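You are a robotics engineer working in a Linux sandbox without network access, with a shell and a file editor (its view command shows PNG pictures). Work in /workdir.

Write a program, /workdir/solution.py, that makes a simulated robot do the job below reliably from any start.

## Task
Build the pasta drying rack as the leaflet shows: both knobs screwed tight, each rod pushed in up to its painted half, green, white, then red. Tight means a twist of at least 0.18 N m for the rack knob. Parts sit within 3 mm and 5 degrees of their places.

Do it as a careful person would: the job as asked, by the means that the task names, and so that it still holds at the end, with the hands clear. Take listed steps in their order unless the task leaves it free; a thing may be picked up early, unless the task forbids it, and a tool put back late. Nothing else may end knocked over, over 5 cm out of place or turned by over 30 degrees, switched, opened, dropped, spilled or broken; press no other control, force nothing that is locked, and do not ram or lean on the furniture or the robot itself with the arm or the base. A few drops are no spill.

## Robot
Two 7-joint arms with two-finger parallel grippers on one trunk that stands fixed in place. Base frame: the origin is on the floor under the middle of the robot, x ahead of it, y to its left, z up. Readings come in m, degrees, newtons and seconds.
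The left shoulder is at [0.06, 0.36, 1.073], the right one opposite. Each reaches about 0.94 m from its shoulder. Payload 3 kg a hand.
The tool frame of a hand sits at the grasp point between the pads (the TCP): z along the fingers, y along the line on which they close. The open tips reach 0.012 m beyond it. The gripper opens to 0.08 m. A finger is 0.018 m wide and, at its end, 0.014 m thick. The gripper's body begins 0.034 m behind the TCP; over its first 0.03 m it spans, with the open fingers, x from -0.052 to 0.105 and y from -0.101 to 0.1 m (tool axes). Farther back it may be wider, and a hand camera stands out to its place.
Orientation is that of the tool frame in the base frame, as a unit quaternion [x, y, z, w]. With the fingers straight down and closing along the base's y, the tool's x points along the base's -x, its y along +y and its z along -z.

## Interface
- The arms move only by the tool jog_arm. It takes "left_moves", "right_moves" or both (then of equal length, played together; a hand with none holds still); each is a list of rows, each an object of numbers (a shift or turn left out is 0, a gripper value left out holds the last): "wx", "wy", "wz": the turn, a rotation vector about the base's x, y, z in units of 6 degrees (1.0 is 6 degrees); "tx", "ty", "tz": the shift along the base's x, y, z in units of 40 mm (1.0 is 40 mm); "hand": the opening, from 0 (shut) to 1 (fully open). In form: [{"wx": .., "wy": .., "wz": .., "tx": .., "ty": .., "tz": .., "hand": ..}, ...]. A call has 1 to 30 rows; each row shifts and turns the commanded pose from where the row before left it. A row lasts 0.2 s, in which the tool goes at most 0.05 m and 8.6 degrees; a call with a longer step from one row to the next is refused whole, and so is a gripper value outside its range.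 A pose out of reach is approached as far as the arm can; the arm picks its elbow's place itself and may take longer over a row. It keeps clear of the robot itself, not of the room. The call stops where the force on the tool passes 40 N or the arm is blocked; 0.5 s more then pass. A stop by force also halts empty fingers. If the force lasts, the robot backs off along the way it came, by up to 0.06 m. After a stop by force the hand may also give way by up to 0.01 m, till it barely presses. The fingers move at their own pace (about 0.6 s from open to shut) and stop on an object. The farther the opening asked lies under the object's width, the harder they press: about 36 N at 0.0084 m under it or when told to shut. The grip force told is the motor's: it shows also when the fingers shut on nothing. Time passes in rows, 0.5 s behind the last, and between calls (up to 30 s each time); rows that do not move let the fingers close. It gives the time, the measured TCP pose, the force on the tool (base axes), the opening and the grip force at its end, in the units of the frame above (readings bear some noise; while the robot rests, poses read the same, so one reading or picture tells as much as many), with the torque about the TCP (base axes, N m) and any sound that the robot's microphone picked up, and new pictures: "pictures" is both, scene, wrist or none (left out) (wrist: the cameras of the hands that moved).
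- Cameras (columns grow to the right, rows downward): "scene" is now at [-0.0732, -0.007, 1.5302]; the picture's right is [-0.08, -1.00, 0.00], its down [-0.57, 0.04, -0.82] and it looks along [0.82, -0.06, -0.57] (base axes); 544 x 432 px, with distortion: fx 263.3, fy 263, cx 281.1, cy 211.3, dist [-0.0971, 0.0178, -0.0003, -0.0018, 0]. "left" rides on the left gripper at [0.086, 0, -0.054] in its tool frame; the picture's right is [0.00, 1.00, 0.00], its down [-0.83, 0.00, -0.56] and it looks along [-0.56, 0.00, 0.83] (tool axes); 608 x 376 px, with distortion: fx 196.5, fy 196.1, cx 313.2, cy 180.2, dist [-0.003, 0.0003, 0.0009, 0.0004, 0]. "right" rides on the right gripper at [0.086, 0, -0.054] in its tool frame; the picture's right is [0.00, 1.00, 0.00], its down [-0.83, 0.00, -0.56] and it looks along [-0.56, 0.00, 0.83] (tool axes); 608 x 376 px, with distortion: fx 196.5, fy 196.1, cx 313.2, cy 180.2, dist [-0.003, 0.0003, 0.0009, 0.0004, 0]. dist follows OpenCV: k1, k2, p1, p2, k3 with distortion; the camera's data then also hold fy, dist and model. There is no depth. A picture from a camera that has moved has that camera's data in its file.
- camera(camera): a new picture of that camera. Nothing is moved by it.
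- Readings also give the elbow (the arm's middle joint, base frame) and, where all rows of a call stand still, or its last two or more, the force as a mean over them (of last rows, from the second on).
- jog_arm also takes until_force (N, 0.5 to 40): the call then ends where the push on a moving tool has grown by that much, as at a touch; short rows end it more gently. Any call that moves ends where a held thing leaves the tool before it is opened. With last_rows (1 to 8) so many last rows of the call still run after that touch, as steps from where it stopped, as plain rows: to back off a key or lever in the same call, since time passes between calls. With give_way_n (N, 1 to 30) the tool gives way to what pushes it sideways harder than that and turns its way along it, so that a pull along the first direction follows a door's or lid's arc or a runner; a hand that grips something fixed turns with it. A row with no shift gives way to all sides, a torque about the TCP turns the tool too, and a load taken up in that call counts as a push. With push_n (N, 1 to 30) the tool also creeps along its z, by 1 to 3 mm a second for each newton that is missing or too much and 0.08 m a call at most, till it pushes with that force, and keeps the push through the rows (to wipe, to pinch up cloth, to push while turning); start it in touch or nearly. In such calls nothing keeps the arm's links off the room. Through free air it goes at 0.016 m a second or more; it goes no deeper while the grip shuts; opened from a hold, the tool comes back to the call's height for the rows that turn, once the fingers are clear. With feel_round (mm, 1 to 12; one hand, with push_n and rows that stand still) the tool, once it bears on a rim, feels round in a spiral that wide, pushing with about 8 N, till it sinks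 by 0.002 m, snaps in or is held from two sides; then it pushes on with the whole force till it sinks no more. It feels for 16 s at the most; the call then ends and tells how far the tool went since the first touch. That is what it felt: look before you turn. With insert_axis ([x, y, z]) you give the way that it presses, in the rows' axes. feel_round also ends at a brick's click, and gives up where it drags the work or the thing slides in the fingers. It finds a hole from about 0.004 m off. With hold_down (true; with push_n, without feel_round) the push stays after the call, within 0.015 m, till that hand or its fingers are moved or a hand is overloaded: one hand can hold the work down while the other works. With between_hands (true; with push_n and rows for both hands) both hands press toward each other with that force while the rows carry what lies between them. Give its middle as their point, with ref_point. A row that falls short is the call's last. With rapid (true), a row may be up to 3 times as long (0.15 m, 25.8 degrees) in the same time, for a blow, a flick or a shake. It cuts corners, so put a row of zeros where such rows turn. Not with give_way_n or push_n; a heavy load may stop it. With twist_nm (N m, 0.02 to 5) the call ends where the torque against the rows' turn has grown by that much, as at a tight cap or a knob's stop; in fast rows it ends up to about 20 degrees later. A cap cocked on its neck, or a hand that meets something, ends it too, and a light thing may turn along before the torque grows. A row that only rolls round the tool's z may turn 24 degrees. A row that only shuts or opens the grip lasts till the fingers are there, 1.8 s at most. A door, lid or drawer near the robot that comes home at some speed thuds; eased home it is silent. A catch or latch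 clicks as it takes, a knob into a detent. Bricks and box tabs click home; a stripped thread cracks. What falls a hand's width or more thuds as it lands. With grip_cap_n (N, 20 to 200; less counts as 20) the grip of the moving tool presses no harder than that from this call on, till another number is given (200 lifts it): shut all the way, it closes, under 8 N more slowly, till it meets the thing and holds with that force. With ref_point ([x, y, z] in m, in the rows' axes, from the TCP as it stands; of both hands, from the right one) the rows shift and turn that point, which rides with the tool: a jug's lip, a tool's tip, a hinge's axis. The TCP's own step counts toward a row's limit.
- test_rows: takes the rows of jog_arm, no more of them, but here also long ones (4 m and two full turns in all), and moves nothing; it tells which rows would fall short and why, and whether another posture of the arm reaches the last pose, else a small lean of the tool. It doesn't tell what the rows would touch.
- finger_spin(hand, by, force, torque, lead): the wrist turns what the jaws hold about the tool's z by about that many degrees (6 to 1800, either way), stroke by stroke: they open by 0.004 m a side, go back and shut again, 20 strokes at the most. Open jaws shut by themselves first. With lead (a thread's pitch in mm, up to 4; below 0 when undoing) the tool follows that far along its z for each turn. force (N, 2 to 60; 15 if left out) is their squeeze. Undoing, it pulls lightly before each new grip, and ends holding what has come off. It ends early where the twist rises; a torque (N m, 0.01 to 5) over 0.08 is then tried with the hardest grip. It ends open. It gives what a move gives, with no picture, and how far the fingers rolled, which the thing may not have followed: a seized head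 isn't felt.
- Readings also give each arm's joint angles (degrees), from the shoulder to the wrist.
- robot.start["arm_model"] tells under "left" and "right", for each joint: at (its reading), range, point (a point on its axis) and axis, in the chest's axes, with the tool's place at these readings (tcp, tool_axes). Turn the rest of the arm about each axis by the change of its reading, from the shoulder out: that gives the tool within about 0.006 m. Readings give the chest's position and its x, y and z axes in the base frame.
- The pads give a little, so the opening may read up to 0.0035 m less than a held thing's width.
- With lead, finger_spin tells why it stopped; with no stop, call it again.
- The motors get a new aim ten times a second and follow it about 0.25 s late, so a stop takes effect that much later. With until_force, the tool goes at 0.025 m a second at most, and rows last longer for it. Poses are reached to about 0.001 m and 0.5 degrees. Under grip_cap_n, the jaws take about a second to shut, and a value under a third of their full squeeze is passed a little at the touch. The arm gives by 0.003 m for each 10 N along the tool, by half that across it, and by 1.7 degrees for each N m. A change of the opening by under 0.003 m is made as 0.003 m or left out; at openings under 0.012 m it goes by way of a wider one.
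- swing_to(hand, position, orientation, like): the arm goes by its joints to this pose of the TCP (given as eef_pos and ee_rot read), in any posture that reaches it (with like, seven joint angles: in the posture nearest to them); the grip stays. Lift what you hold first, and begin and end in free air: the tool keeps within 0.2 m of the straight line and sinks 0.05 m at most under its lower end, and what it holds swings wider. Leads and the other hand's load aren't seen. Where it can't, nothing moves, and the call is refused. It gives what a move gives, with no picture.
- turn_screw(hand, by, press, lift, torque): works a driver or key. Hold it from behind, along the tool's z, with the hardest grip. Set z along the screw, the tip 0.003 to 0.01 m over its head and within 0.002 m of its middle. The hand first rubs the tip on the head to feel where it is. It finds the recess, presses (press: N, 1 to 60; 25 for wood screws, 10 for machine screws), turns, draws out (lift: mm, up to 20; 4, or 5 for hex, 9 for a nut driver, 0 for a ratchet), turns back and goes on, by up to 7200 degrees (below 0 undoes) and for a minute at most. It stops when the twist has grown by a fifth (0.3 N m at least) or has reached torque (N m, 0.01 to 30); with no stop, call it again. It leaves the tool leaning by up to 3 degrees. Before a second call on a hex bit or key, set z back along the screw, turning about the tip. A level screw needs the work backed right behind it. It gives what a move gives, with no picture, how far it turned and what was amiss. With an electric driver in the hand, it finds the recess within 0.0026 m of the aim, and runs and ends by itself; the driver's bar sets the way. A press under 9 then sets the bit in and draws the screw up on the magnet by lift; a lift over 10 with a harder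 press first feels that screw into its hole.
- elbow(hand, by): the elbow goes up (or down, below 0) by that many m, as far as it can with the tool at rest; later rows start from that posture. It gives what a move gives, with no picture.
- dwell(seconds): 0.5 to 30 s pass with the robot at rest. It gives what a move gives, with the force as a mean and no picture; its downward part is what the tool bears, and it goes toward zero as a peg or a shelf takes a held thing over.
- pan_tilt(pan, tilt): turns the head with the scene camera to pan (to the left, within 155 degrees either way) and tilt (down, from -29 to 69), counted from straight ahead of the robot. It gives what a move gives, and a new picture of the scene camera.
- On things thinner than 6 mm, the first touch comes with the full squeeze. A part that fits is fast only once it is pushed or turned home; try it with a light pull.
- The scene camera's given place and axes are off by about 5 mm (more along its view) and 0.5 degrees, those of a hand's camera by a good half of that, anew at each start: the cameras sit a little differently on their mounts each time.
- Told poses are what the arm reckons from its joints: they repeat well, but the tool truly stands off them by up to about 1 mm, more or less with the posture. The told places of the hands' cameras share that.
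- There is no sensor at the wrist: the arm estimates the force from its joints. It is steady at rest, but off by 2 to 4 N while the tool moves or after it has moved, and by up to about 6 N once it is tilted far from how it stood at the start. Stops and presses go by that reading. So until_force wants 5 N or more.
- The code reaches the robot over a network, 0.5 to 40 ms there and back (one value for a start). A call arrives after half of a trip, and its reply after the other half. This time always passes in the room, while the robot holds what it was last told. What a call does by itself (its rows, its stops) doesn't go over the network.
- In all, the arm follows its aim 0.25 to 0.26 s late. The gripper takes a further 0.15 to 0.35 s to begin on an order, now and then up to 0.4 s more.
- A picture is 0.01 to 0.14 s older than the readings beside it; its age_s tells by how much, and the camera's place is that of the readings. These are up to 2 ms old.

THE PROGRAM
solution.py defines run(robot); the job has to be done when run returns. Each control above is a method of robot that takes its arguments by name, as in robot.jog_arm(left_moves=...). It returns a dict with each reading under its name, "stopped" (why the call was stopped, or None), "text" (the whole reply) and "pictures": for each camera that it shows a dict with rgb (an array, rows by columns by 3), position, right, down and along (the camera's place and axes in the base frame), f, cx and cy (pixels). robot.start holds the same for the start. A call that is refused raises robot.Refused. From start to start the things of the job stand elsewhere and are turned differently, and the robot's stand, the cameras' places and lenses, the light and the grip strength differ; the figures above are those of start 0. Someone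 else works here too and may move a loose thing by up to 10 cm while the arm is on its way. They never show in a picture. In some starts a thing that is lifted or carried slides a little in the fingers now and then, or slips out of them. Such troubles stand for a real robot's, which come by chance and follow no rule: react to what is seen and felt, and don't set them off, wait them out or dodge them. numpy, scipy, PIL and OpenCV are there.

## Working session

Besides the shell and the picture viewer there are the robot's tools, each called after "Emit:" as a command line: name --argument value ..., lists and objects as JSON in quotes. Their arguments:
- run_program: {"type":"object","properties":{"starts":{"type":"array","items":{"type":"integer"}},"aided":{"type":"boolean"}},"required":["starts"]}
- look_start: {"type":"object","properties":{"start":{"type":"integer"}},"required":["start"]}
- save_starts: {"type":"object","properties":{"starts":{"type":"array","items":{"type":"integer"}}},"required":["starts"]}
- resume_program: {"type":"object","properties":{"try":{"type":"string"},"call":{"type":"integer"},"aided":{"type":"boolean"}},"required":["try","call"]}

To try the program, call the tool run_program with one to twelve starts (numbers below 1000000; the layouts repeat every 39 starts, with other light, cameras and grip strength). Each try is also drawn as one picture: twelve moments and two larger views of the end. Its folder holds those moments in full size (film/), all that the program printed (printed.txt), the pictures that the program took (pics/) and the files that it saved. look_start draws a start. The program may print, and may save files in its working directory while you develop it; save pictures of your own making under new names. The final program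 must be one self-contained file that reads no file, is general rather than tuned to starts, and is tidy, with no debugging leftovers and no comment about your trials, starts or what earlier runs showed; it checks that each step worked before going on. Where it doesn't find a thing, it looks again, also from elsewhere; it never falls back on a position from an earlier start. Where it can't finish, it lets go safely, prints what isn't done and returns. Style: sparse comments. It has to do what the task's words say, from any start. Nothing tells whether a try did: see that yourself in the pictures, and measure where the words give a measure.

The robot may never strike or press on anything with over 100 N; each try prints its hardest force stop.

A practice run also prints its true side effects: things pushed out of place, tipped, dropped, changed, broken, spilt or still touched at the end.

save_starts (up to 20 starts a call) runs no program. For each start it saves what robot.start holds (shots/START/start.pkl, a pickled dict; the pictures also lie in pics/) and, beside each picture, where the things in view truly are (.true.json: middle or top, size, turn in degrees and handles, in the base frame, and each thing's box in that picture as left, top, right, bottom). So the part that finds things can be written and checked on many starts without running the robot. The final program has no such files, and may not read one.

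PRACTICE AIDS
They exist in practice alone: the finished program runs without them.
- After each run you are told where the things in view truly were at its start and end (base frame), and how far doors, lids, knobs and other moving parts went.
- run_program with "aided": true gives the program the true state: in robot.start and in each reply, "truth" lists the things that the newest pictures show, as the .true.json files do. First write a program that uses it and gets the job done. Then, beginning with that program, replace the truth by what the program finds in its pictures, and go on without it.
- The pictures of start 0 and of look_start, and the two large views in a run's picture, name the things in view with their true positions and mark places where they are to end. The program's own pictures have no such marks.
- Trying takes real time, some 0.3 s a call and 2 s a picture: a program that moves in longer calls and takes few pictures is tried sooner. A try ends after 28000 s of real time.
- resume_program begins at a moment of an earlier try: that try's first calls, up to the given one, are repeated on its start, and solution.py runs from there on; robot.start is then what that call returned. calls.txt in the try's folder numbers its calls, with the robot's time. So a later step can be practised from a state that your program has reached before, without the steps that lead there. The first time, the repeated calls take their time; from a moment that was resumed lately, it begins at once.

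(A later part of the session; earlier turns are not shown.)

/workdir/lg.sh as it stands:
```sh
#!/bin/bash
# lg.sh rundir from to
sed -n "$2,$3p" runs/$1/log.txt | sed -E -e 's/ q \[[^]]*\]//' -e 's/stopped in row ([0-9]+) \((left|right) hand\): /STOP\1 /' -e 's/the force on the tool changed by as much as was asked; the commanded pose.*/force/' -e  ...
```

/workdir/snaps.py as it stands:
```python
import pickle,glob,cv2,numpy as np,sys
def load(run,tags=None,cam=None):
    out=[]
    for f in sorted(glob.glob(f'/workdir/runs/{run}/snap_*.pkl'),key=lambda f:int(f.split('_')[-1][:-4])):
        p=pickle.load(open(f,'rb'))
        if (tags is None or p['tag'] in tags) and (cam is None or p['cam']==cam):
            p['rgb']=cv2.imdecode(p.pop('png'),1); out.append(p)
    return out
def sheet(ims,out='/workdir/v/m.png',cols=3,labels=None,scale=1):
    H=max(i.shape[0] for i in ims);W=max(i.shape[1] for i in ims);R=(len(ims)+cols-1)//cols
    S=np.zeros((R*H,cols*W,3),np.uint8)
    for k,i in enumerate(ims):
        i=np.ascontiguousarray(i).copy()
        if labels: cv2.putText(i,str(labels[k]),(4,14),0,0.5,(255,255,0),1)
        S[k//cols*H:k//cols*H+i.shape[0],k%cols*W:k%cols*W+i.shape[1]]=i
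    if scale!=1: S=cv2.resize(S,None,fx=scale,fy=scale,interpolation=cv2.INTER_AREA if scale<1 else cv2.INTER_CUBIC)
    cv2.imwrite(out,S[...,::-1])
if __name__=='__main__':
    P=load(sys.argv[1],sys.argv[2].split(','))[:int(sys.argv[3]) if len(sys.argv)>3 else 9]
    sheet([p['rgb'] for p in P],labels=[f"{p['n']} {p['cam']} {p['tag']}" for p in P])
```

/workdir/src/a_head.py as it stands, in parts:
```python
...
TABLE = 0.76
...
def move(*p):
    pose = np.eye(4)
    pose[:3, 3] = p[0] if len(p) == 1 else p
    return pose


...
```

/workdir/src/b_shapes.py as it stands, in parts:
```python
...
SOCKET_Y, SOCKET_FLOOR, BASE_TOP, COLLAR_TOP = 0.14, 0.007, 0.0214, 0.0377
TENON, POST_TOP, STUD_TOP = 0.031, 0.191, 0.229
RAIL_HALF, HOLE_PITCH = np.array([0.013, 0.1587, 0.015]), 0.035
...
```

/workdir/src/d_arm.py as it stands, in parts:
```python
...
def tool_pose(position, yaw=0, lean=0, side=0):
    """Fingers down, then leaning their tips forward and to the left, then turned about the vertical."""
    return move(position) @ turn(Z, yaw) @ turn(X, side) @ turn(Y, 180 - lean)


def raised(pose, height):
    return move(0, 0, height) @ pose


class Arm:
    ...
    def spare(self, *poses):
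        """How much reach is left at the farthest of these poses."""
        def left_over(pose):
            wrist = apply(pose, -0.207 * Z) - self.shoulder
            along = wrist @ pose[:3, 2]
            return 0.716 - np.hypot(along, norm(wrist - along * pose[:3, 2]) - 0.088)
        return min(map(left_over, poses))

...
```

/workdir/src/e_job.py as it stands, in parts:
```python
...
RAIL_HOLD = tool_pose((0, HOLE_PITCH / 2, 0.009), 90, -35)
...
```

```bash
cd /workdir; python3 - <<'E'
from snaps import *
P=[p for p in load('011_start0') if p['n'] in (15,18,22,25)]+load('011_start16')[-2:]
sheet([p['rgb'] for p in P],labels=[f"{p['n']} {p['cam']} {p['tag']}" for p in P])
E
./lg.sh 011_start7 20 80 200; ./lg.sh 011_start16 20 200 170
```

```text
13 t16 r survey [480.0 -449.8 1099.3] e [0.0 0.2 -0.7] [0.2 -0.5 -0.3] F [1 -0 1] Tz -0.05 o80.0 
14 t22 l draw_base_near [758.5 33.2 1001.1] e [-1.3 0.3 1.1] [0.0 0.0 -0.3] F [1 0 1] Tz 0.09 o60.2 
15 t24 l draw_base_near [839.1 33.3 809.6] e [-0.7 0.4 1.2] [-0.1 -0.2 0.1] F [1 -2 -0] Tz 0.18 o60.2 
16 t26 l draw_base_near [839.0 33.2 796.5] e [-0.8 0.3 10.1] [0.0 -0.1 0.2] F [1 -1 3] Tz 0.18 o60.2 STOP7 force
17 t27 l draw_base_near [839.8 32.2 796.8] e [-0.0 -0.7 11.3] [0.1 -0.5 0.2] F [-1 1 15] Tz 0.12 o60.2 
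18 t29 l draw_base_near [799.4 33.8 796.6] e [3.2 0.9 11.1] [0.1 -0.5 -0.1] F [8 1 14] Tz 0.1 o60.2 
19 t30 l draw_base_near [765.1 33.9 925.2] e [-1.1 1.0 -0.3] [-0.3 -0.1 0.2] F [-0 -0 1] Tz 0.03 o60.2 
20 look left draw_base_near
      fit 0.1s base 0.26 d3.9 err[-27.7 -0.4] 0.2
      fit 0.1s base 1.00 d24.0 err[-0.1 -0.2] 0.2
21 t32 l draw_base_near [827.9 32.3 808.8] e [-1.0 0.7 0.4] [-0.3 -0.1 -0.0] F [1 -1 0] Tz 0.24 o60.2 
22 t34 l draw_base_near [827.5 32.0 796.8] e [-1.4 0.4 10.4] [-0.2 -0.1 -0.0] F [3 -1 -0] Tz 0.26 o60.2 STOP6 force
23 t35 l draw_base_near [828.3 31.4 796.7] e [-0.6 -0.2 10.9] [0.1 -0.4 0.1] F [-6 3 21] Tz 0.35 o60.2 
24 t37 l draw_base_near [799.1 32.6 796.7] e [3.3 1.0 10.9] [0.2 -0.9 0.1] F [6 -0 14] Tz 0.12 o59.8 
25 t38 l draw_base_near [764.9 32.4 925.7] e [-0.9 0.8 -0.1] [-0.3 -0.1 0.1] F [-1 -1 0] Tz 0.08 o60.2 
26 look left draw_base_near
      fit 0.1s base 1.00 d11.3 err[-0.4 -0.1] -0.2
27 t39 l draw_base_near [813.1 32.2 809.6] e [-0.6 0.7 0.3] [-0.2 0.2 0.1] F [1 -0 0] Tz 0.25 o60.2 
28 t42 l draw_base_near [812.9 31.4 796.9] e [-0.8 -0.1 9.6] [-0.1 0.2 0.1] F [1 -1 1] Tz 0.31 o60.2 STOP7 force
29 t43 l draw_base_near [813.2 31.5 796.8] e [-0.5 0.0 10.9] [0.0 -0.1 0.1] F [-1 1 17] Tz 0.4 o60.2 
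30 t44 l draw_base_near [804.2 32.0 796.9] e [3.2 0.5 11.0] [0.2 -1.0 -0.1] F [7 -2 15] Tz 0.2 o59.8 
31 t45 l draw_base_near [770.3 32.5 925.8] e [-0.7 1.0 -0.1] [0.0 -0.2 0.0] F [0 -2 0] Tz 0.33 o60.2 
32 look left draw_base_near
      fit 0.1s base 1.00 d8.5 err[-1.0 -0.1] 0.5
33 t46 l draw_base_near [811.0 32.2 809.4] e [-1.1 0.6 0.1] [0.1 -0.0 -0.2] F [1 1 1] Tz 0.04 o60.2 
34 t48 l draw_base_near [811.1 31.9 796.7] e [-1.0 0.3 9.4] [0.1 -0.0 -0.2] F [0 2 1] Tz 0.16 o60.2 STOP7 force
35 t50 l draw_base_near [811.5 31.6 796.7] e [-0.6 -0.0 11.0] [0.1 -0.3 -0.1] F [-9 5 23] Tz 0.24 o60.2 
36 t51 l draw_base_near [803.3 32.0 796.8] e [3.2 0.4 11.1] [0.1 -1.0 -0.1] F [7 0 15] Tz 0.2 o59.8 
37 t52 l draw_base_near [769.2 33.2 923.1] e [-0.9 1.6 -2.6] [0.0 -0.1 0.0] F [2 -1 1] Tz 0.34 o60.2 
38 look left draw_base_near
      fit 0.1s base 1.00 d7.8 err[-0.7 -0.2] 0.3
39 t55 l draw_base_near [729.1 33.3 1049.5] e [-0.7 0.4 -0.5] [0.1 -0.1 0.4] F [0 -4 0] Tz 0.1 o80.0 
FAILED the base stays out of reach
Traceback (most recent call last):
  File "solution.py", line 882, in run
    try: _run(SPY)
         ~~~~^^^^^
  File "solution.py", line 818, in run
    job.draw_base_near()
    ~~~~~~~~~~~~~~~~~~^^
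  File "solution.py", line 744, in draw_base_near
    raise Failed('the base stays out of reach')
<run_path>.Failed: the base stays out of reach

mount left [84.0 -0.5 -57.2]
mount right [92.4 0.4 -61.4]
13 t17 r survey [479.8 -449.8 1099.1] e [-0.2 0.2 -0.9] [0.2 -0.3 0.0] F [0 -2 -2] Tz 0.08 o80.0 
14 t23 l draw_base_near [759.5 182.9 1000.8] e [-0.3 -0.0 0.8] [0.0 -0.0 -0.2] F [-1 0 0] Tz 0.15 o60.1 
15 t25 l draw_base_near [839.2 182.5 810.6] e [-0.6 -0.4 2.2] [-0.3 -0.1 0.1] F [-0 0 -2] Tz 0.12 o60.1 
16 t27 l draw_base_near [838.9 182.3 797.7] e [-0.9 -0.6 11.3] [-0.1 0.1 0.2] F [-0 -0 -1] Tz 0.06 o60.1 STOP7 force
17 t28 l draw_base_near [839.4 182.7 797.6] e [-0.4 -0.2 10.9] [-0.0 -0.3 0.2] F [-8 2 17] Tz 0.22 o60.1 
18 t29 l draw_base_near [819.8 182.7 797.5] e [3.3 -0.2 10.8] [0.1 -0.8 -0.1] F [6 2 15] Tz -0.18 o60.1 
19 t30 l draw_base_near [785.0 183.8 925.3] e [-1.5 0.9 -1.4] [-0.0 0.1 0.1] F [-1 0 -2] Tz 0.06 o60.1 
20 look left draw_base_near
      fit 0.1s base 1.00 d5.0 err[0.1 0.1] 0.1
21 t32 l draw_base_near [825.4 182.0 808.7] e [-0.7 0.0 -0.7] [-0.1 0.1 -0.2] F [-1 2 -2] Tz -0.04 o60.1 
22 t34 l draw_base_near [825.1 182.0 797.3] e [-1.0 0.0 9.9] [-0.0 0.1 -0.1] F [-1 1 0] Tz 0.02 o60.1 STOP7 force
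23 t35 l draw_base_near [825.1 181.9 797.3] e [-1.0 -0.1 11.0] [-0.1 -0.2 -0.1] F [-7 3 17] Tz 0.02 o60.1 
24 t36 l draw_base_near [824.3 181.7 797.5] e [3.1 -0.3 11.2] [-0.0 -0.8 0.3] F [5 2 15] Tz 0.09 o60.1 
25 t37 l draw_base_near [790.5 182.2 926.6] e [-0.7 0.2 0.3] [0.1 -0.1 0.2] F [-1 1 -1] Tz 0.03 o60.1 
26 look left draw_base_near
      fit 0.1s base 0.97 d3.6 err[-0.3 -0.3] 0.0
27 t39 l draw_base_near [825.3 180.7 810.4] e [-0.4 -0.9 0.5] [-0.1 -0.2 0.0] F [-1 2 -2] Tz -0.04 o60.1 
28 t41 l draw_base_near [825.1 181.5 797.4] e [-0.6 -0.1 9.5] [-0.0 -0.2 0.0] F [-1 1 -0] Tz 0.14 o60.1 STOP7 force
29 t42 l draw_base_near [825.1 181.5 797.4] e [-0.6 -0.1 11.0] [0.0 -0.6 0.0] F [-8 4 18] Tz 0.17 o60.1 
30 t43 l draw_base_near [823.7 180.9 797.5] e [2.8 -0.7 11.1] [0.1 -0.8 0.2] F [7 0 12] Tz 0.05 o60.1 
31 t44 l draw_base_near [789.7 181.1 926.1] e [-1.2 -0.5 -0.3] [0.0 -0.0 0.2] F [-1 0 -1] Tz 0.08 o60.1 
32 look left draw_base_near
      fit 0.1s base 0.98 d2.7 err[0.5 -0.6] -0.2
33 t46 l draw_base_near [823.9 180.9 810.0] e [-0.6 -0.5 0.1] [-0.0 -0.1 0.1] F [-1 1 -0] Tz 0.12 o60.1 
34 t48 l draw_base_near [823.6 181.0 797.4] e [-0.9 -0.4 9.5] [-0.1 0.0 0.2] F [-0 1 0] Tz 0.11 o60.1 STOP7 force
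35 t49 l draw_base_near [823.7 180.9 797.4] e [-0.8 -0.5 11.0] [0.0 -0.4 0.1] F [-7 4 18] Tz 0.12 o60.1 
36 t50 l draw_base_near [822.4 180.6 797.4] e [2.1 -0.8 11.0] [0.0 -0.6 -0.1] F [-8 4 24] Tz 0.13 o60.1 
37 t51 l draw_base_near [789.3 181.3 926.1] e [-1.0 -0.1 -0.3] [-0.1 0.1 0.0] F [-0 1 -1] Tz 0.04 o60.1 
38 look left draw_base_near
      fit 0.1s base 0.97 d2.8 err[-0.1 -0.1] -0.2
39 t55 l draw_base_near [729.5 182.2 1048.7] e [-0.3 -0.7 -1.3] [0.1 0.2 0.1] F [0 -2 -1] Tz -0.04 o80.0 
40 t57 l set_post/overview [663.5 323.3 1079.4] e [-0.4 0.4 -0.6] [-0.2 -0.3 0.1] F [-1 0 -2] Tz -0.02 o80.0 
41 look left set_post/overview
      fit 0.0s base 0.98 d1.1 err[-0.6 0.9] -0.0
      fit 0.1s pboard 1.00 d0.2 err[-0.3 0.7] -0.0; post 0.97 d0.2 err[-0.3 0.7 0.5] -0.0; post 0.97 d0.2 err[-0.3 0.7 0.5] -0.0; knob 1.00 d0.2 err[-0.3 0.7 0.5]; knob 1
      fit 0.1s rboard 0.88 d2.8 err[-2.9 -0.0] -0.1; rail 0.99 d2.8 err[0.1 -0.5 -0.0] -0.1
42 t58 l set_post [728.4 449.0 1064.5] e [-0.3 0.3 0.5] [-0.0 -0.2 -0.2] F [-1 0 -1] Tz 0.03 o40.2 
43 t60 l set_post/pick [788.3 448.3 1033.7] e [-0.4 -0.4 -0.3] [-0.1 -0.1 0.0] F [-1 0 -0] Tz 0.06 o40.2 
44 look left set_post/pick
      fit 0.0s post 0.97 d0.9 err[-0.2 -0.3 0.9] 0.6
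45 t62 l set_post/pick [788.6 447.8 985.3] e [-0.6 -0.2 0.6] [-0.1 -0.3 -0.1] F [-0 1 -1] Tz -0.11 o40.2 
46 t64 l set_post/pick [788.7 447.9 985.4] e [-0.5 -0.1 0.7] [-0.1 -0.3 -0.1] F [0 1 1] Tz -0.12 o7.4 
47 t66 l set_post [788.3 447.8 1058.9] e [-0.9 -0.2 -0.8] [-0.1 -0.3 -0.1] F [-0 1 -2] Tz 0.01 o7.4 
48 look left set_post
      fit 0.1s post 0.91 d2.0 err[-1.9 0.4 1.4] 0.4
      fit 0.0s post 0.93 d1.5 err[-1.2 0.3 1.2] 0.5
49 t68 l set_post [818.0 43.6 1051.2] e [-0.4 0.2 -0.1] [0.2 -0.0 0.0] F [-0 2 -1] Tz 0.03 o7.4 
50 t69 l set_post [857.9 43.1 1038.1] e [-0.5 -0.3 1.8] [0.1 0.0 -0.1] F [-0 1 -0] Tz 0.22 o7.4 
51 look left put_down/measure
      fit 0.1s post 0.98 d1.1 err[-1.7 0.8 1.8] -0.2
      fit 0.0s post 1.00 d0.6 err[-1.3 0.7 1.6] -0.1
      fit 0.0s base 1.00 d0.9 err[-1.1 0.1] -0.2
52 t70 l set_post/put_down [857.7 43.2 1015.3] e [-0.8 0.3 0.1] [0.3 -0.3 0.1] F [-0 1 -2] Tz 0.05 o7.4 
53 t74 l set_post/put_down [858.0 42.3 976.1] e [-0.5 -0.6 5.2] [0.2 -0.3 -0.0] F [-2 1 0] Tz -0.01 o7.4 STOP12 force
54 t75 l set_post [858.0 42.3 976.1] e [-0.5 -0.6 -0.0] [0.2 -0.3 -0.0] F [-2 1 0] Tz -0.02 o40.2 
55 t76 l set_post [842.3 42.6 1025.5] e [-1.2 -0.3 -0.6] [0.3 -0.3 0.1] F [0 2 -1] Tz -0.06 o40.2 
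56 look left set_post
      fit 0.0s base 1.00 d0.2 err[-1.0 0.1] -0.1
      fit 0.0s post 0.98 d1.0 err[-2.1 0.7 2.3] -0.1
57 t78 l set_post/overview [661.1 323.1 1080.0] e [-1.9 -0.0 0.0] [0.0 -0.2 -0.1] F [0 0 -0] Tz 0.11 o40.2 
58 look left set_post/overview
      fit 0.1s base 0.98 d0.6 err[-1.2 0.6] -0.0; post 0.98 d0.5 err[-1.2 0.6 1.5] -0.0
      fit 0.1s pboard 1.00 d0.8 err[-0.9 0.2] -0.0; post 0.98 d0.8 err[-0.9 0.2 0.5] -0.0; knob 1.00 d0.8 err[-0.9 0.2 0.5]; knob 1.00 d0.8 err[-0.9 0.2 0.5]
      fit 0.1s rboard 0.51 d0.6 err[-3.5 -0.2] -0.0; rail 1.00 d0.6 err[-0.5 -0.7 -0.0] -0.0
59 t80 l set_post [799.1 448.2 1064.7] e [-1.0 0.0 0.7] [0.1 0.2 -0.4] F [-1 -1 -2] Tz 0.12 o40.2 
60 t82 l set_post/pick [859.1 447.9 1033.9] e [-1.0 -0.3 -0.1] [0.1 0.0 -0.1] F [-1 -0 -0] Tz 0.05 o40.2 
61 look left set_post/pick
      fit 0.0s post 0.99 d1.1 err[0.1 0.1 0.8] 0.5
62 t83 l set_post/pick [860.8 448.8 985.0] e [-1.3 0.5 0.6] [0.3 0.0 -0.3] F [-0 -0 -1] Tz 0.06 o40.2 
63 t84 l set_post/pick [860.9 448.8 985.0] e [-1.2 0.5 0.6] [0.2 0.1 -0.3] F [-0 -0 -1] Tz 0.1 o7.4 
64 t87 l set_post [861.5 448.0 1059.1] e [-0.6 -0.3 -0.3] [0.3 0.0 -0.3] F [-1 0 -1] Tz 0.02 o7.4 
65 look left set_post
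      fit 0.0s post 0.98 d2.0 err[-1.3 -0.2 1.7] 0.1
      fit 0.0s post 0.95 d1.2 err[-0.5 -0.4 0.8] 0.3
66 t88 l set_post [807.4 323.3 1051.2] e [-0.5 0.3 0.0] [-0.2 0.1 0.0] F [0 0 -2] Tz 0.01 o7.4 
67 t89 l set_post [846.6 322.2 1038.7] e [-1.3 -0.8 2.5] [-0.1 -0.1 0.1] F [-1 1 0] Tz 0.07 o7.4 
68 look left put_down/measure
      fit 0.0s post 1.00 d1.0 err[-1.9 0.7 2.4] -0.2
      fit 0.0s post 1.00 d0.3 err[-1.3 0.5 1.6] 0.0
      fit 0.1s base 0.96 d0.2 err[-1.0 0.6] -0.1; post 0.91 d0.4 err[-0.7 0.3 1.1] -0.1
69 t90 l set_post/put_down [849.7 323.1 1014.8] e [-1.0 -0.3 0.4] [0.2 -0.3 0.1] F [0 -0 -1] Tz 0.23 o7.4 
70 t93 l set_post/put_down [850.1 322.8 975.8] e [-0.6 -0.6 5.3] [0.1 -0.3 0.1] F [-0 -1 0] Tz 0.03 o7.4 STOP11 force
71 t94 l set_post [850.1 322.7 975.8] e [-0.6 -0.7 -0.0] [0.1 -0.3 0.1] F [0 -1 1] Tz 0.03 o40.2 
72 t96 l set_post [834.3 322.8 1025.7] e [-1.4 -0.6 -0.1] [0.1 -0.3 0.1] F [1 0 -0] Tz 0.06 o40.2 
73 look left set_post
      fit 0.1s base 0.98 d0.1 err[-1.0 0.6] -0.1; post 0.91 d0.1 err[-0.8 0.4 1.0] -0.1
      fit 0.0s post 0.97 d0.9 err[-1.9 0.9 2.6] -0.5
74 t98 l set_rail/overview [661.1 323.3 1079.8] e [-1.9 -0.3 -0.2] [-0.1 -0.4 -0.2] F [-0 0 1] Tz 0.13 o40.2 
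75 look left set_rail/overview
      fit 0.1s base 0.96 d0.4 err[-1.4 0.6] -0.1; post 0.98 d0.4 err[-1.2 0.3 1.0] -0.1; post 1.00 d0.3 err[-1.4 0.2 1.9] -0.1
      fit 0.1s pboard 1.00 d0.8 err[-0.3 0.8] 0.0; knob 1.00 d0.8 err[-0.3 0.8 0.5]; knob 1.00 d0.8 err[-0.3 0.8 0.5]
      fit 0.1s rboard 0.32 d0.1 err[-3.6 -0.1] -0.2; rail 0.99 d0.1 err[-0.6 -0.6 -0.0] -0.1
      fit 0.1s rboard 0.32 d4.3 err[-3.6 -0.1] -0.2; rail 0.99 d4.3 err[-0.6 -0.6 -0.0] -0.1
      fit 0.1s rboard 0.32 d3.0 err[-3.6 -0.1] -0.2; rail 0.99 d3.0 err[-0.6 -0.6 -0.0] -0.1
      fit 0.1s rboard 0.34 d4.3 err[-3.6 -0.1] -0.2; rail 0.99 d4.3 err[-0.6 -0.6 -0.0] -0.1
FAILED something has been moved out of sight
Traceback (most recent call last):
  File "solution.py", line 882, in run
    try: _run(SPY)
         ~~~~^^^^^
  File "solution.py", line 821, in run
    job.set_rail()
    ~~~~~~~~~~~~^^
  File "solution.py", line 787, in set_rail
    self.overview()
    ~~~~~~~~~~~~~^^
  File "solution.py", line 653, in overview
    raise Failed('something has been moved out of sight')
<run_path>.Failed: something has been moved out of sight

mount left [87.2 1.0 -57.1]
mount right [86.3 -4.1 -57.3]
```

View /workdir/v/m.png

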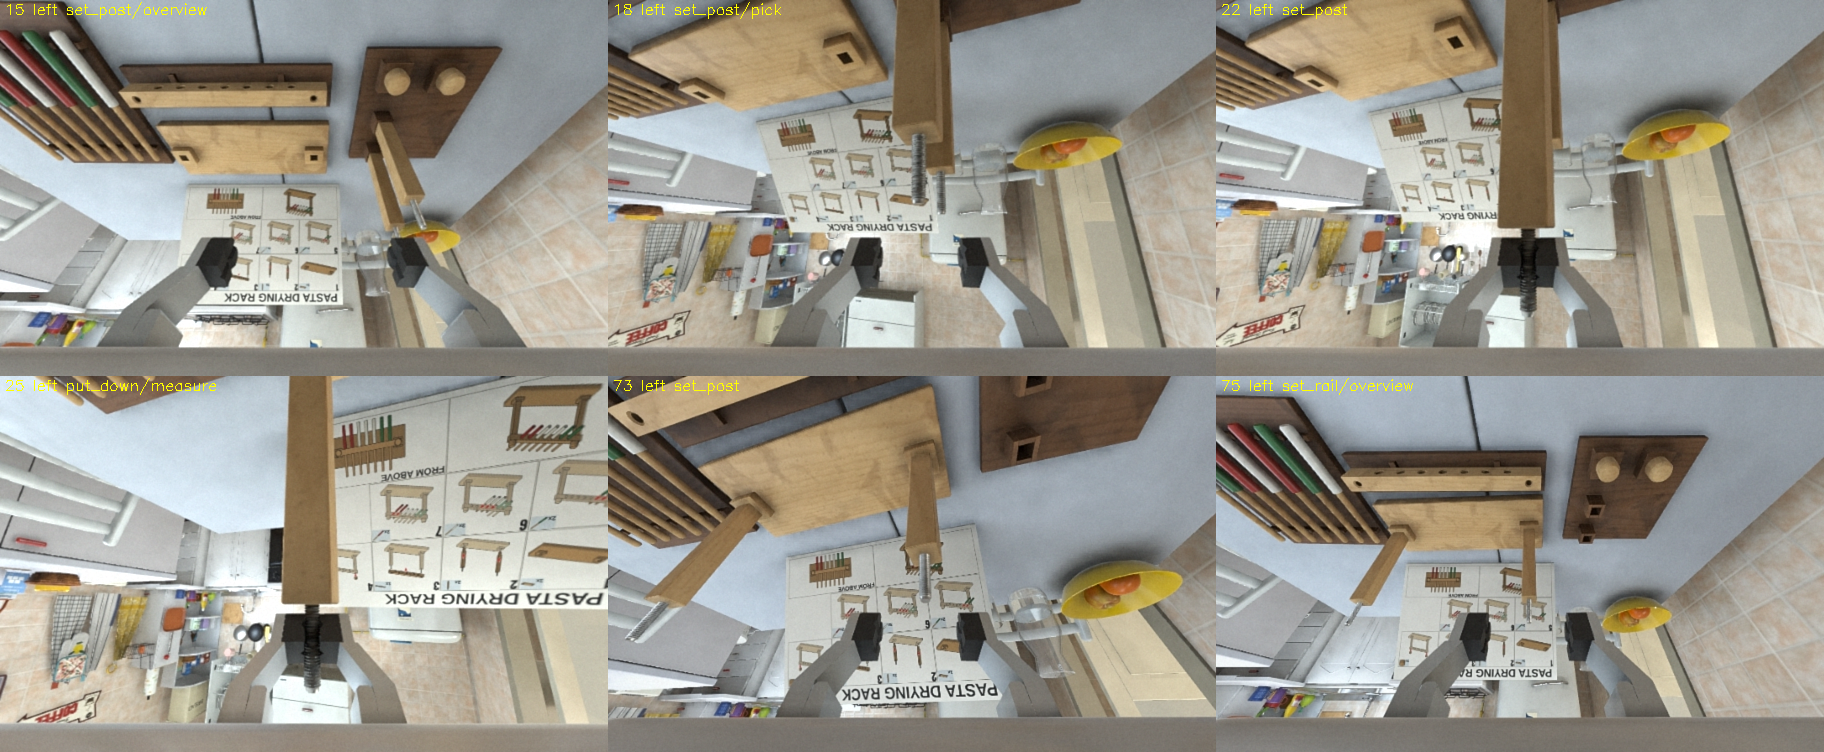

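```bash
cd /workdir; cat > t9.py <<'E'
from dev import *
class A(Arm):
    def __init__(s,side): s.shoulder=np.array([0.06,0.36*side,1.073])
L=A(1);R=A(-1)
for i in range(39):
    T={}
    for c in ('scene','left','right'):
        for t in json.load(open(f'shots/{i}/pics/000_{c}.true.json'))['things']:
            T.setdefault(t['name'],{})[tuple(t['centre'])]=t
    rail=np.array(list(T['rack rail'])[0]); bx,by=rail[0]+0.138,rail[1]
    P=sorted(T.get('rack post',{}))
    B=move(bx,by,TABLE)
    seat=B@move(0,0,SOCKET_FLOOR+POST_TOP+RAIL_HALF[2])
    sp=L.spare(raised(seat,0.05)@RAIL_HOLD)
    if bx>0.85 or sp<0.01: print(i,'base %.3f %.3f'%(bx,by),'posts rel',[(round(p[0]-bx,3),round(p[1]-by,3)) for p in P],'rail spare %.3f'%sp,'collar spare',['%.3f'%L.spare(B@tool_pose((0,0.14,0.034),-180,-l)) for l in (0,10,15,20)])
E
python3 t9.py; python3 - <<'E'
import pickle
d=pickle.load(open('/workdir/shots/0/start.pkl','rb'))
print([ (j['range']) for j in d['arm_model']['left']['joints']] if 'joints' in d['arm_model']['left'] else d['arm_model']['left'].keys())
E
```

```text
0 base 0.820 0.033 posts rel [(np.float64(-0.081), np.float64(0.265)), (np.float64(-0.009), np.float64(0.265))] rail spare 0.010 collar spare ['0.018', '0.049', '0.063', '0.075']
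1 base 0.820 0.033 posts rel [(np.float64(-0.081), np.float64(0.265)), (np.float64(-0.009), np.float64(0.265))] rail spare 0.010 collar spare ['0.018', '0.049', '0.063', '0.075']
5 base 0.820 0.033 posts rel [(np.float64(-0.081), np.float64(0.265)), (np.float64(-0.009), np.float64(0.265))] rail spare 0.010 collar spare ['0.018', '0.049', '0.063', '0.075']
7 base 0.870 0.033 posts rel [(np.float64(-0.081), np.float64(0.265)), (np.float64(-0.009), np.float64(0.265))] rail spare -0.038 collar spare ['-0.031', '0.001', '0.015', '0.027']
8 base 0.820 0.033 posts rel [(np.float64(-0.081), np.float64(0.265)), (np.float64(-0.009), np.float64(0.265))] rail spare 0.010 collar spare ['0.018', '0.049', '0.063', '0.075']
9 base 0.870 0.083 posts rel [(np.float64(-0.09), np.float64(0.262)), (np.float64(-0.018), np.float64(0.263))] rail spare -0.028 collar spare ['-0.021', '0.011', '0.025', '0.037']
11 base 0.820 0.033 posts rel [(np.float64(-0.081), np.float64(0.265)), (np.float64(-0.009), np.float64(0.265))] rail spare 0.010 collar spare ['0.018', '0.049', '0.063', '0.075']
16 base 0.870 0.183 posts rel [(np.float64(-0.081), np.float64(0.265)), (np.float64(-0.009), np.float64(0.265))] rail spare -0.018 collar spare ['-0.010', '0.022', '0.036', '0.049']
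23 base 0.870 0.133 posts rel [(np.float64(-0.081), np.float64(0.265)), (np.float64(-0.009), np.float64(0.265))] rail spare -0.021 collar spare ['-0.014', '0.018', '0.032', '0.045']
24 base 0.820 0.033 posts rel [(np.float64(-0.092), np.float64(0.26)), (np.float64(-0.02), np.float64(0.263))] rail spare 0.010 collar spare ['0.018', '0.049', '0.063', '0.075']
25 base 0.870 0.133 posts rel [(np.float64(-0.081), np.float64(0.265)), (np.float64(-0.009), np.float64(0.265))] rail spare -0.021 collar spare ['-0.014', '0.018', '0.032', '0.045']
26 base 0.870 0.183 posts rel [(np.float64(-0.081), np.float64(0.265)), (np.float64(-0.009), np.float64(0.265))] rail spare -0.018 collar spare ['-0.010', '0.022', '0.036', '0.049']
27 base 0.870 0.133 posts rel [(np.float64(-0.081), np.float64(0.265)), (np.float64(-0.009), np.float64(0.265))] rail spare -0.021 collar spare ['-0.014', '0.018', '0.032', '0.045']
28 base 0.870 0.183 posts rel [(np.float64(-0.081), np.float64(0.265)), (np.float64(-0.009), np.float64(0.265))] rail spare -0.018 collar spare ['-0.010', '0.022', '0.036', '0.049']
34 base 0.870 0.133 posts rel [(np.float64(-0.081), np.float64(0.265)), (np.float64(-0.009), np.float64(0.265))] rail spare -0.021 collar spare ['-0.014', '0.018', '0.032', '0.045']
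35 base 0.870 0.033 posts rel [(np.float64(-0.072), np.float64(0.262)), (np.float64(0.0), np.float64(0.261))] rail spare -0.038 collar spare ['-0.031', '0.001', '0.015', '0.027']
36 base 0.820 0.033 posts rel [(np.float64(-0.081), np.float64(0.265)), (np.float64(-0.009), np.float64(0.265))] rail spare 0.010 collar spare ['0.018', '0.049', '0.063', '0.075']
38 base 0.870 0.133 posts rel [(np.float64(-0.081), np.float64(0.265)), (np.float64(-0.009), np.float64(0.265))] rail spare -0.021 collar spare ['-0.014', '0.018', '0.032', '0.045']
dict_keys(['at', 'range', 'point', 'axis', 'slides', 'tcp', 'tool_axes'])
```

```bash
cd /workdir; ./lg.sh 011_start13 20 200 190 | tail -62; ls runs/011_start7/film
```

```text
33 look left set_post/overview
      fit 0.1s base 0.98 d0.8 err[-1.2 0.7] 0.2; post 0.98 d1.0 err[-0.5 0.6 0.9] 0.2
      fit 0.1s pboard 0.99 d0.5 err[-1.4 -0.4] -0.4; post 0.98 d0.6 err[-1.9 -0.2 0.5] -0.4; knob 1.00 d0.4 err[-1.9 -0.5 0.5]; knob 1.00 d0.5 err[-1.1 -0.5 0.5]
      fit 0.1s rboard 0.99 d0.5 err[-0.6 0.1] 0.2; rail 1.00 d0.5 err[-0.5 -0.1 -0.0] 0.2
34 t43 l set_post [734.2 446.1 1065.3] e [0.1 -0.7 1.3] [-0.1 -0.0 0.3] F [2 3 0] Tz -0.36 o40.5 
35 t45 l set_post/pick [794.1 446.7 1034.8] e [0.0 -0.1 0.8] [-0.1 -0.0 0.3] F [-2 1 1] Tz -0.37 o40.5 
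36 look left set_post/pick
      fit 0.0s post 0.97 d0.6 err[-1.6 -0.6 0.6] -0.0
37 t46 l set_post/pick [794.4 447.7 984.3] e [-0.1 1.0 1.0] [-0.2 -0.1 0.2] F [-1 -1 1] Tz -0.2 o40.5 
38 t48 l set_post/pick [794.5 447.7 984.3] e [0.0 1.0 1.0] [-0.2 -0.1 0.2] F [-1 -1 1] Tz -0.21 o7.1 
39 t50 l set_post [795.6 447.1 1058.9] e [1.1 0.4 0.6] [-0.2 -0.1 0.2] F [-3 -1 -1] Tz -0.22 o7.1 
40 look left set_post
      fit 0.0s post 0.91 d1.1 err[-1.9 0.1 1.2] -0.3
      fit 0.0s post 0.93 d0.7 err[-1.5 0.0 0.8] -0.1
41 t51 l set_post [779.2 323.9 1050.3] e [0.5 0.5 0.2] [-0.0 0.2 0.1] F [1 3 0] Tz -0.37 o7.1 
42 t52 l set_post [819.5 323.4 1037.4] e [0.8 0.0 2.3] [-0.2 0.1 0.0] F [-1 2 0] Tz -0.33 o7.1 
43 look left put_down/measure
      fit 0.0s post 0.95 d0.8 err[-1.1 0.4 1.9] 0.1
      fit 0.0s post 0.95 d0.2 err[-0.8 0.3 1.4] 0.2
      fit 0.1s base 0.81 d1.8 err[-0.7 -0.9] 0.1; post 0.84 d1.8 err[0.2 -0.8 1.7] 0.1
44 t54 l set_post/put_down [819.8 322.5 1014.2] e [0.4 0.5 0.1] [-0.2 0.1 0.2] F [-1 -0 -0] Tz -0.16 o7.1 
45 t56 l set_post/put_down [820.4 322.7 975.4] e [1.0 0.7 5.1] [-0.2 0.1 0.2] F [0 1 0] Tz -0.14 o7.1 STOP11 force
46 t58 l set_post [819.3 322.5 975.4] e [-0.1 0.5 -0.0] [-0.2 0.1 0.2] F [-0 0 0] Tz -0.21 o40.5 
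47 t59 l set_post [804.7 322.3 1025.2] e [0.3 0.3 -0.2] [-0.2 0.1 0.2] F [-2 -1 -2] Tz -0.04 o40.5 
48 look left set_post
      fit 0.1s base 0.99 d1.5 err[-1.3 0.3] 0.2; post 0.91 d1.5 err[-0.1 0.1 0.8] 0.2
      fit 0.0s post 0.94 d0.4 err[-1.7 0.4 0.9] 0.2
49 t61 l set_rail/overview [629.3 323.4 1079.8] e [0.6 0.1 -0.2] [0.0 0.1 0.0] F [-1 0 1] Tz -0.3 o40.5 
50 look left set_rail/overview
      fit 0.1s base 0.98 d0.3 err[-1.3 0.6] 0.3; post 0.98 d0.4 err[0.2 0.4 0.8] 0.3; post 0.97 d0.3 err[-1.3 0.4 1.2] 0.3
      fit 0.1s pboard 1.00 d0.1 err[-1.5 -0.3] -0.3; knob 1.00 d0.1 err[-1.9 -0.6 0.5]; knob 1.00 d0.2 err[-1.3 -0.6 0.5]
      fit 0.1s rboard 1.00 d0.3 err[-0.4 -0.1] 0.2; rail 0.99 d0.3 err[-0.3 -0.3 -0.0] 0.2
51 t65 l set_rail [682.0 183.2 946.3] e [0.3 0.5 -0.7] [0.1 0.2 -0.2] F [-4 0 1] Tz -0.04 o48.3 
52 t67 l set_rail/pick [681.4 199.6 886.8] e [-0.2 -0.6 0.8] [-0.2 -0.2 0.0] F [-2 0 2] Tz 0.13 o48.3 
53 look left set_rail/pick
      fit 0.0s rail 1.00 d0.4 err[-0.4 -0.5 0.3] 0.1
54 t69 l set_rail/pick [681.7 201.4 805.1] e [-0.0 0.8 -0.4] [0.1 -0.2 -0.1] F [0 -2 1] Tz -0.06 o48.3 
55 t70 l set_rail/pick [681.4 201.0 805.2] e [-0.3 0.4 -0.3] [0.1 -0.1 -0.1] F [-1 -2 1] Tz -0.04 o25.8 
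56 t72 l set_rail [681.2 201.1 855.0] e [-0.5 0.5 -0.5] [0.1 -0.2 -0.1] F [-1 -1 -0] Tz -0.1 o25.8 
57 look left set_rail
      fit 0.0s rail 1.00 d0.3 err[-0.7 -0.3 0.4] 0.1
      fit 0.0s rail 1.00 d0.2 err[-0.7 -0.3 0.2] 0.1
58 t73 l set_rail [681.3 201.3 1040.6] e [0.1 0.2 -0.7] [0.2 0.1 -0.0] F [0 -1 -0] Tz -0.31 o25.8 
59 t75 l set_rail [819.5 201.3 1030.5] e [-0.3 -0.4 -0.8] [-0.0 0.0 0.1] F [1 1 0] Tz -0.24 o25.8 
60 t77 r set_rail [671.3 -78.1 1080.0] e [-0.6 -0.5 -1.0] [0.1 0.5 0.1] F [-2 -1 0] Tz -0.11 o79.9 
61 look left put_down/measure
62 look right put_down/measure
      fit 0.2s base 0.99 d3.0 err[-0.5 -2.4] 0.0; post 0.94 d2.9 err[0.1 -2.4 0.7] 0.0; post 1.00 d3.3 err[-0.1 -2.4 0.7] 0.0
      fit 0.1s rail 0.99 d1.2 err[-0.2 -2.2 0.4] 0.3
      fit 0.1s rail 0.98 d0.9 err[-0.1 -1.9 0.3] 0.4
      fit 0.2s base 0.99 d2.1 err[-0.7 -0.3] 0.0; post 0.97 d2.1 err[-0.2 -0.4 0.2] 0.0; post 1.00 d2.1 err[-0.3 -0.4 0.4] 0.0; rail 0.99 d0.9 err[-0.2 -1.1 0.4] 0.3
63 t78 l set_rail/put_down [820.0 201.9 1028.0] e [-0.1 0.6 0.3] [-0.1 0.1 -0.1] F [-1 0 0] Tz -0.09 o25.8 
64 t82 l set_rail/put_down [820.5 201.6 981.4] e [0.4 0.3 6.1] [-0.3 0.2 -0.0] F [-1 -1 1] Tz 0.21 o25.8 STOP14 force
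65 t83 l set_rail [820.5 201.6 981.4] e [0.4 0.3 -0.0] [-0.3 0.2 -0.0] F [-1 -1 2] Tz 0.18 o47.9 
66 t86 l set_rail [620.6 321.5 1081.3] e [0.5 0.2 -0.1] [0.1 -0.2 -0.1] F [2 -0 1] Tz -0.2 o47.9 
67 look left set_rail
68 look right set_rail
      fit 0.2s base 1.00 d1.7 err[0.4 -0.2] 0.2; post 1.00 d1.9 err[1.3 -0.3 -1.0] 0.2; post 0.98 d1.5 err[0.4 -0.3 -0.9] 0.2
      fit 0.1s rail 0.99 d1.1 err[0.2 0.0 -0.4] 0.1
69 t89 r set_rail [479.0 -449.8 1099.9] e [-1.0 0.2 -0.1] [0.6 -0.2 -0.2] F [0 1 -1] Tz -0.09 o79.9 
mount left [86.1 1.0 -54.8]
mount right [86.6 1.5 -51.9]
00_0s.png
01_6s.png
02_13s.png
03_13s.png
04_22s.png
05_29s.png
06_35s.png
07_41s.png
08_48s.png
09_48s.png
10_55s.png
11_55s.png
```

```bash
cd /workdir; python3 - <<'E'
import pickle
d=pickle.load(open('/workdir/shots/0/start.pkl','rb'))
print(d['arm_model']['left']['range'], d['arm_model']['right']['range'])
E
grep -h draw_base runs/011_start{7,16}/log.txt | grep -o '^[0-9]* \|q \[[^]]*\]' | paste - - | head -40 | awk 'NR<8||(NR>22&&NR<30)'; cat kin.py; grep -h 'set_post' runs/011_start{13,16}/log.txt | grep -v look | sed -E 's/ e \[.* q / q /' | cut -c1-110 | head -50
```

```text
[[-164.0, 164.0], [-99.0, 99.0], [-164.0, 164.0], [6.0, 174.0], [-164.0, 164.0], [-33.0, 179.0], [-209.0, 119.0]] [[-164.0, 164.0], [-99.0, 99.0], [-164.0, 164.0], [6.0, 174.0], [-164.0, 164.0], [-33.0, 179.0], [-209.0, 119.0]]
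14 	q [9 39 25 81 -35 52 -125]
15 	q [18 67 11 59 -49 35 -114]
16 	q [18 69 11 58 -49 34 -114]
17 	q [18 69 10 57 -49 34 -113]
18 	q [19 60 7 73 -54 28 -105]
19 	q [16 41 12 88 -50 34 -108]
20 	21 
q [18 42 11 87 -48 33 -109]	38 
39 	q [18 40 13 64 -9 77 -50]
 	 
14 	q [-7 28 25 98 -30 41 -136]
15 	q [6 56 8 79 -51 20 -117]
16 	q [6 58 7 78 -51 20 -116]
17 	q [7 58 6 78 -52 20 -116]
import pickle,numpy as np
from scipy.spatial.transform import Rotation as Rot
from scipy.optimize import least_squares
np.set_printoptions(precision=4, suppress=True, linewidth=200)
M=pickle.load(open('/workdir/shots/0/start.pkl','rb'))['arm_model']
CH=np.array([0,0,1.073])
DOWN = np.diag([-1.0, 1.0, -1.0])
def rz(d): return Rot.from_euler('z', d, degrees=True).as_matrix()
def ry(d): return Rot.from_euler('y', d, degrees=True).as_matrix()
def rx(d): return Rot.from_euler('x', d, degrees=True).as_matrix()
def ori(lean=0, yaw=0, roll=0): return rz(yaw) @ ry(-lean) @ DOWN @ rz(roll)
def rod(a,t):
    K=np.array([[0,-a[2],a[1]],[a[2],0,-a[0]],[-a[1],a[0],0]]); return np.eye(3)+np.sin(t)*K+(1-np.cos(t))*K@K
def fk(h,q,full=False):
    m=M[h]; R=np.eye(3); t=np.zeros(3); P=[];A=[]
    for i in range(7):
        a=np.array(m['axis'][i]); a=a/np.linalg.norm(a); p=np.array(m['point'][i])
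        P.append(R@p+t+CH); A.append(R@a)
        r=rod(a,np.radians(q[i]-m['at'][i])); t=t+R@(p-r@p); R=R@r
    p=R@np.array(m['tcp'])+t+CH; RR=R@np.array(m['tool_axes']).T
    return (p,RR,np.array(P),np.array(A)) if full else (p,RR)
def ik(h,p,R,q0=None,margin=2,tries=3):
    lo,hi=np.array(M[h]['range']).T; lo=lo+margin; hi=hi-margin
    best=None; rng=np.random.default_rng(0)
    for k in range(tries):
        q=np.array(q0 if q0 is not None else [10,30,5,80,0,40,0.]) if k==0 else np.array([10,30,0,80,0,40,-45.])+rng.normal(size=7)*[30,20,40,20,70,30,80]
        q=np.clip(q,lo+1,hi-1)
        def f(q):
            a,B=fk(h,q); return np.r_[(a-p)*1000,Rot.from_matrix(B@R.T).as_rotvec(degrees=True)*3]
        def J(q):
            a,B,P,A=fk(h,q,True); return np.r_[np.cross(A,a-P).T*1000*np.pi/180,A.T*3]
        s=least_squares(f,q,J,bounds=(lo,hi),max_nfev=60)
        e=np.linalg.norm(s.fun)
        if best is None or e<best[0]: best=(e,s.x)
        if e<0.3: break
    return best
if __name__=='__main__':
    for bx in (0.72,0.77,0.82,0.87):
      for by in (0.033,0.133,0.233):
        for side in (1,-1):
          s=f'{bx} {by} {side:+d}: '
          for h in ('left','right'):
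            p=np.array([bx,by+side*0.139,1.0]); yaw=np.degrees(np.arctan2(p[1]-(0.36 if h=='left' else -0.36),p[0]-0.06))
            ok=[l for l in (0,5,10,15,20,30,45,60,75,90) if ik(h,p,ori(l,yaw),tries=1)[0]<0.5]
            s+=f'{h} {ok} '
          print(s)
14 t18 l set_post/overview [629.6 322.6 1079.9] q [7 -3 -3 126 -2 43 5] 
16 t19 l set_post [662.3 445.0 1064.7] q [0 4 -10 118 10 44 -29] 
17 t20 l set_post/pick [722.2 444.4 1034.2] q [0 16 -9 107 12 44 -29] 
19 t22 l set_post/pick [722.8 445.1 983.9] q [-0 20 -8 110 13 37 -30] 
20 t23 l set_post/pick [722.8 445.1 984.8] q [-0 20 -8 110 13 37 -30] 
21 t25 l set_post [722.8 445.3 1059.4] q [0 15 -9 105 10 46 -28] 
23 t28 l set_post [779.8 44.3 1051.8] q [24 37 -0 71 -3 56 10] 
24 t29 l set_post [819.6 44.8 1038.7] q [23 48 0 55 -2 62 9] 
26 t31 l set_post/put_down [819.1 39.5 1014.1] q [23 49 -0 56 -3 59 10] 
27 t34 l set_post/put_down [819.2 40.7 979.7] q [23 50 -0 60 -3 55 10] stopped in row 11 (left hand): the forc
28 t35 l set_post/put_down [819.9 40.8 976.0] q [23 51 -0 60 -3 55 10] 
29 t37 l set_post [819.9 41.0 975.9] q [23 51 -0 60 -3 55 10] 
30 t38 l set_post [804.3 39.3 1019.7] q [24 45 -0 64 -3 57 10] 
32 t41 l set_post/overview [629.6 322.6 1080.3] q [12 -3 -8 126 -2 43 5] 
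34 t43 l set_post [734.2 446.1 1065.3] q [2 16 -12 102 12 48 -28] 
35 t45 l set_post/pick [794.1 446.7 1034.8] q [1 29 -11 88 14 50 -28] 
37 t46 l set_post/pick [794.4 447.7 984.3] q [0 32 -10 90 15 45 -30] 
38 t48 l set_post/pick [794.5 447.7 984.3] q [0 32 -10 91 15 45 -30] 
39 t50 l set_post [795.6 447.1 1058.9] q [0 28 -10 86 13 53 -28] 
41 t51 l set_post [779.2 323.9 1050.3] q [9 24 -8 93 9 49 -17] 
42 t52 l set_post [819.5 323.4 1037.4] q [8 33 -8 81 9 52 -18] 
44 t54 l set_post/put_down [819.8 322.5 1014.2] q [8 34 -7 83 10 49 -18] 
45 t56 l set_post/put_down [820.4 322.7 975.4] q [9 36 -9 85 12 45 -19] stopped in row 11 (left hand): the for
46 t58 l set_post [819.3 322.5 975.4] q [9 36 -9 85 12 45 -19] 
47 t59 l set_post [804.7 322.3 1025.2] q [10 30 -9 87 10 49 -18] 
40 t57 l set_post/overview [663.5 323.3 1079.4] q [-2 2 5 119 -1 43 5] 
42 t58 l set_post [728.4 449.0 1064.5] q [-12 12 4 114 22 30 -40] 
43 t60 l set_post/pick [788.3 448.3 1033.7] q [-11 23 4 101 19 30 -38] 
45 t62 l set_post/pick [788.6 447.8 985.3] q [-12 27 5 103 21 24 -40] 
46 t64 l set_post/pick [788.7 447.9 985.4] q [-12 27 5 103 21 24 -40] 
47 t66 l set_post [788.3 447.8 1058.9] q [-11 22 3 100 18 32 -36] 
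49 t68 l set_post [818.0 43.6 1051.2] q [25 38 -3 76 -6 38 15] 
50 t69 l set_post [857.9 43.1 1038.1] q [23 49 -2 60 -5 42 12] 
52 t70 l set_post/put_down [857.7 43.2 1015.3] q [24 49 -2 62 -5 40 13] 
53 t74 l set_post/put_down [858.0 42.3 976.1] q [24 52 -2 63 -6 36 13] stopped in row 12 (left hand): the forc
54 t75 l set_post [858.0 42.3 976.1] q [24 52 -2 63 -6 36 13] 
55 t76 l set_post [842.3 42.6 1025.5] q [24 45 -2 68 -6 38 14] 
57 t78 l set_post/overview [661.1 323.1 1080.0] q [11 2 -7 120 -1 43 4] 
59 t80 l set_post [799.1 448.2 1064.7] q [-2 29 -7 83 12 55 -29] 
60 t82 l set_post/pick [859.1 447.9 1033.9] q [-3 44 -6 63 12 60 -27] 
62 t83 l set_post/pick [860.8 448.8 985.0] q [-3 46 -6 66 12 54 -28] 
63 t84 l set_post/pick [860.9 448.8 985.0] q [-3 46 -6 66 12 54 -28] 
64 t87 l set_post [861.5 448.0 1059.1] q [-4 44 -6 59 11 64 -26] 
66 t88 l set_post [807.4 323.3 1051.2] q [7 29 -6 84 8 52 -15] 
67 t89 l set_post [846.6 322.2 1038.7] q [6 38 -6 72 8 55 -14] 
69 t90 l set_post/put_down [849.7 323.1 1014.8] q [6 40 -6 72 8 53 -14] 
70 t93 l set_post/put_down [850.1 322.8 975.8] q [6 42 -5 74 8 49 -15] stopped in row 11 (left hand): the forc
71 t94 l set_post [850.1 322.7 975.8] q [6 42 -5 74 8 49 -15] 
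72 t96 l set_post [834.3 322.8 1025.7] q [6 36 -6 77 7 52 -14] 
```

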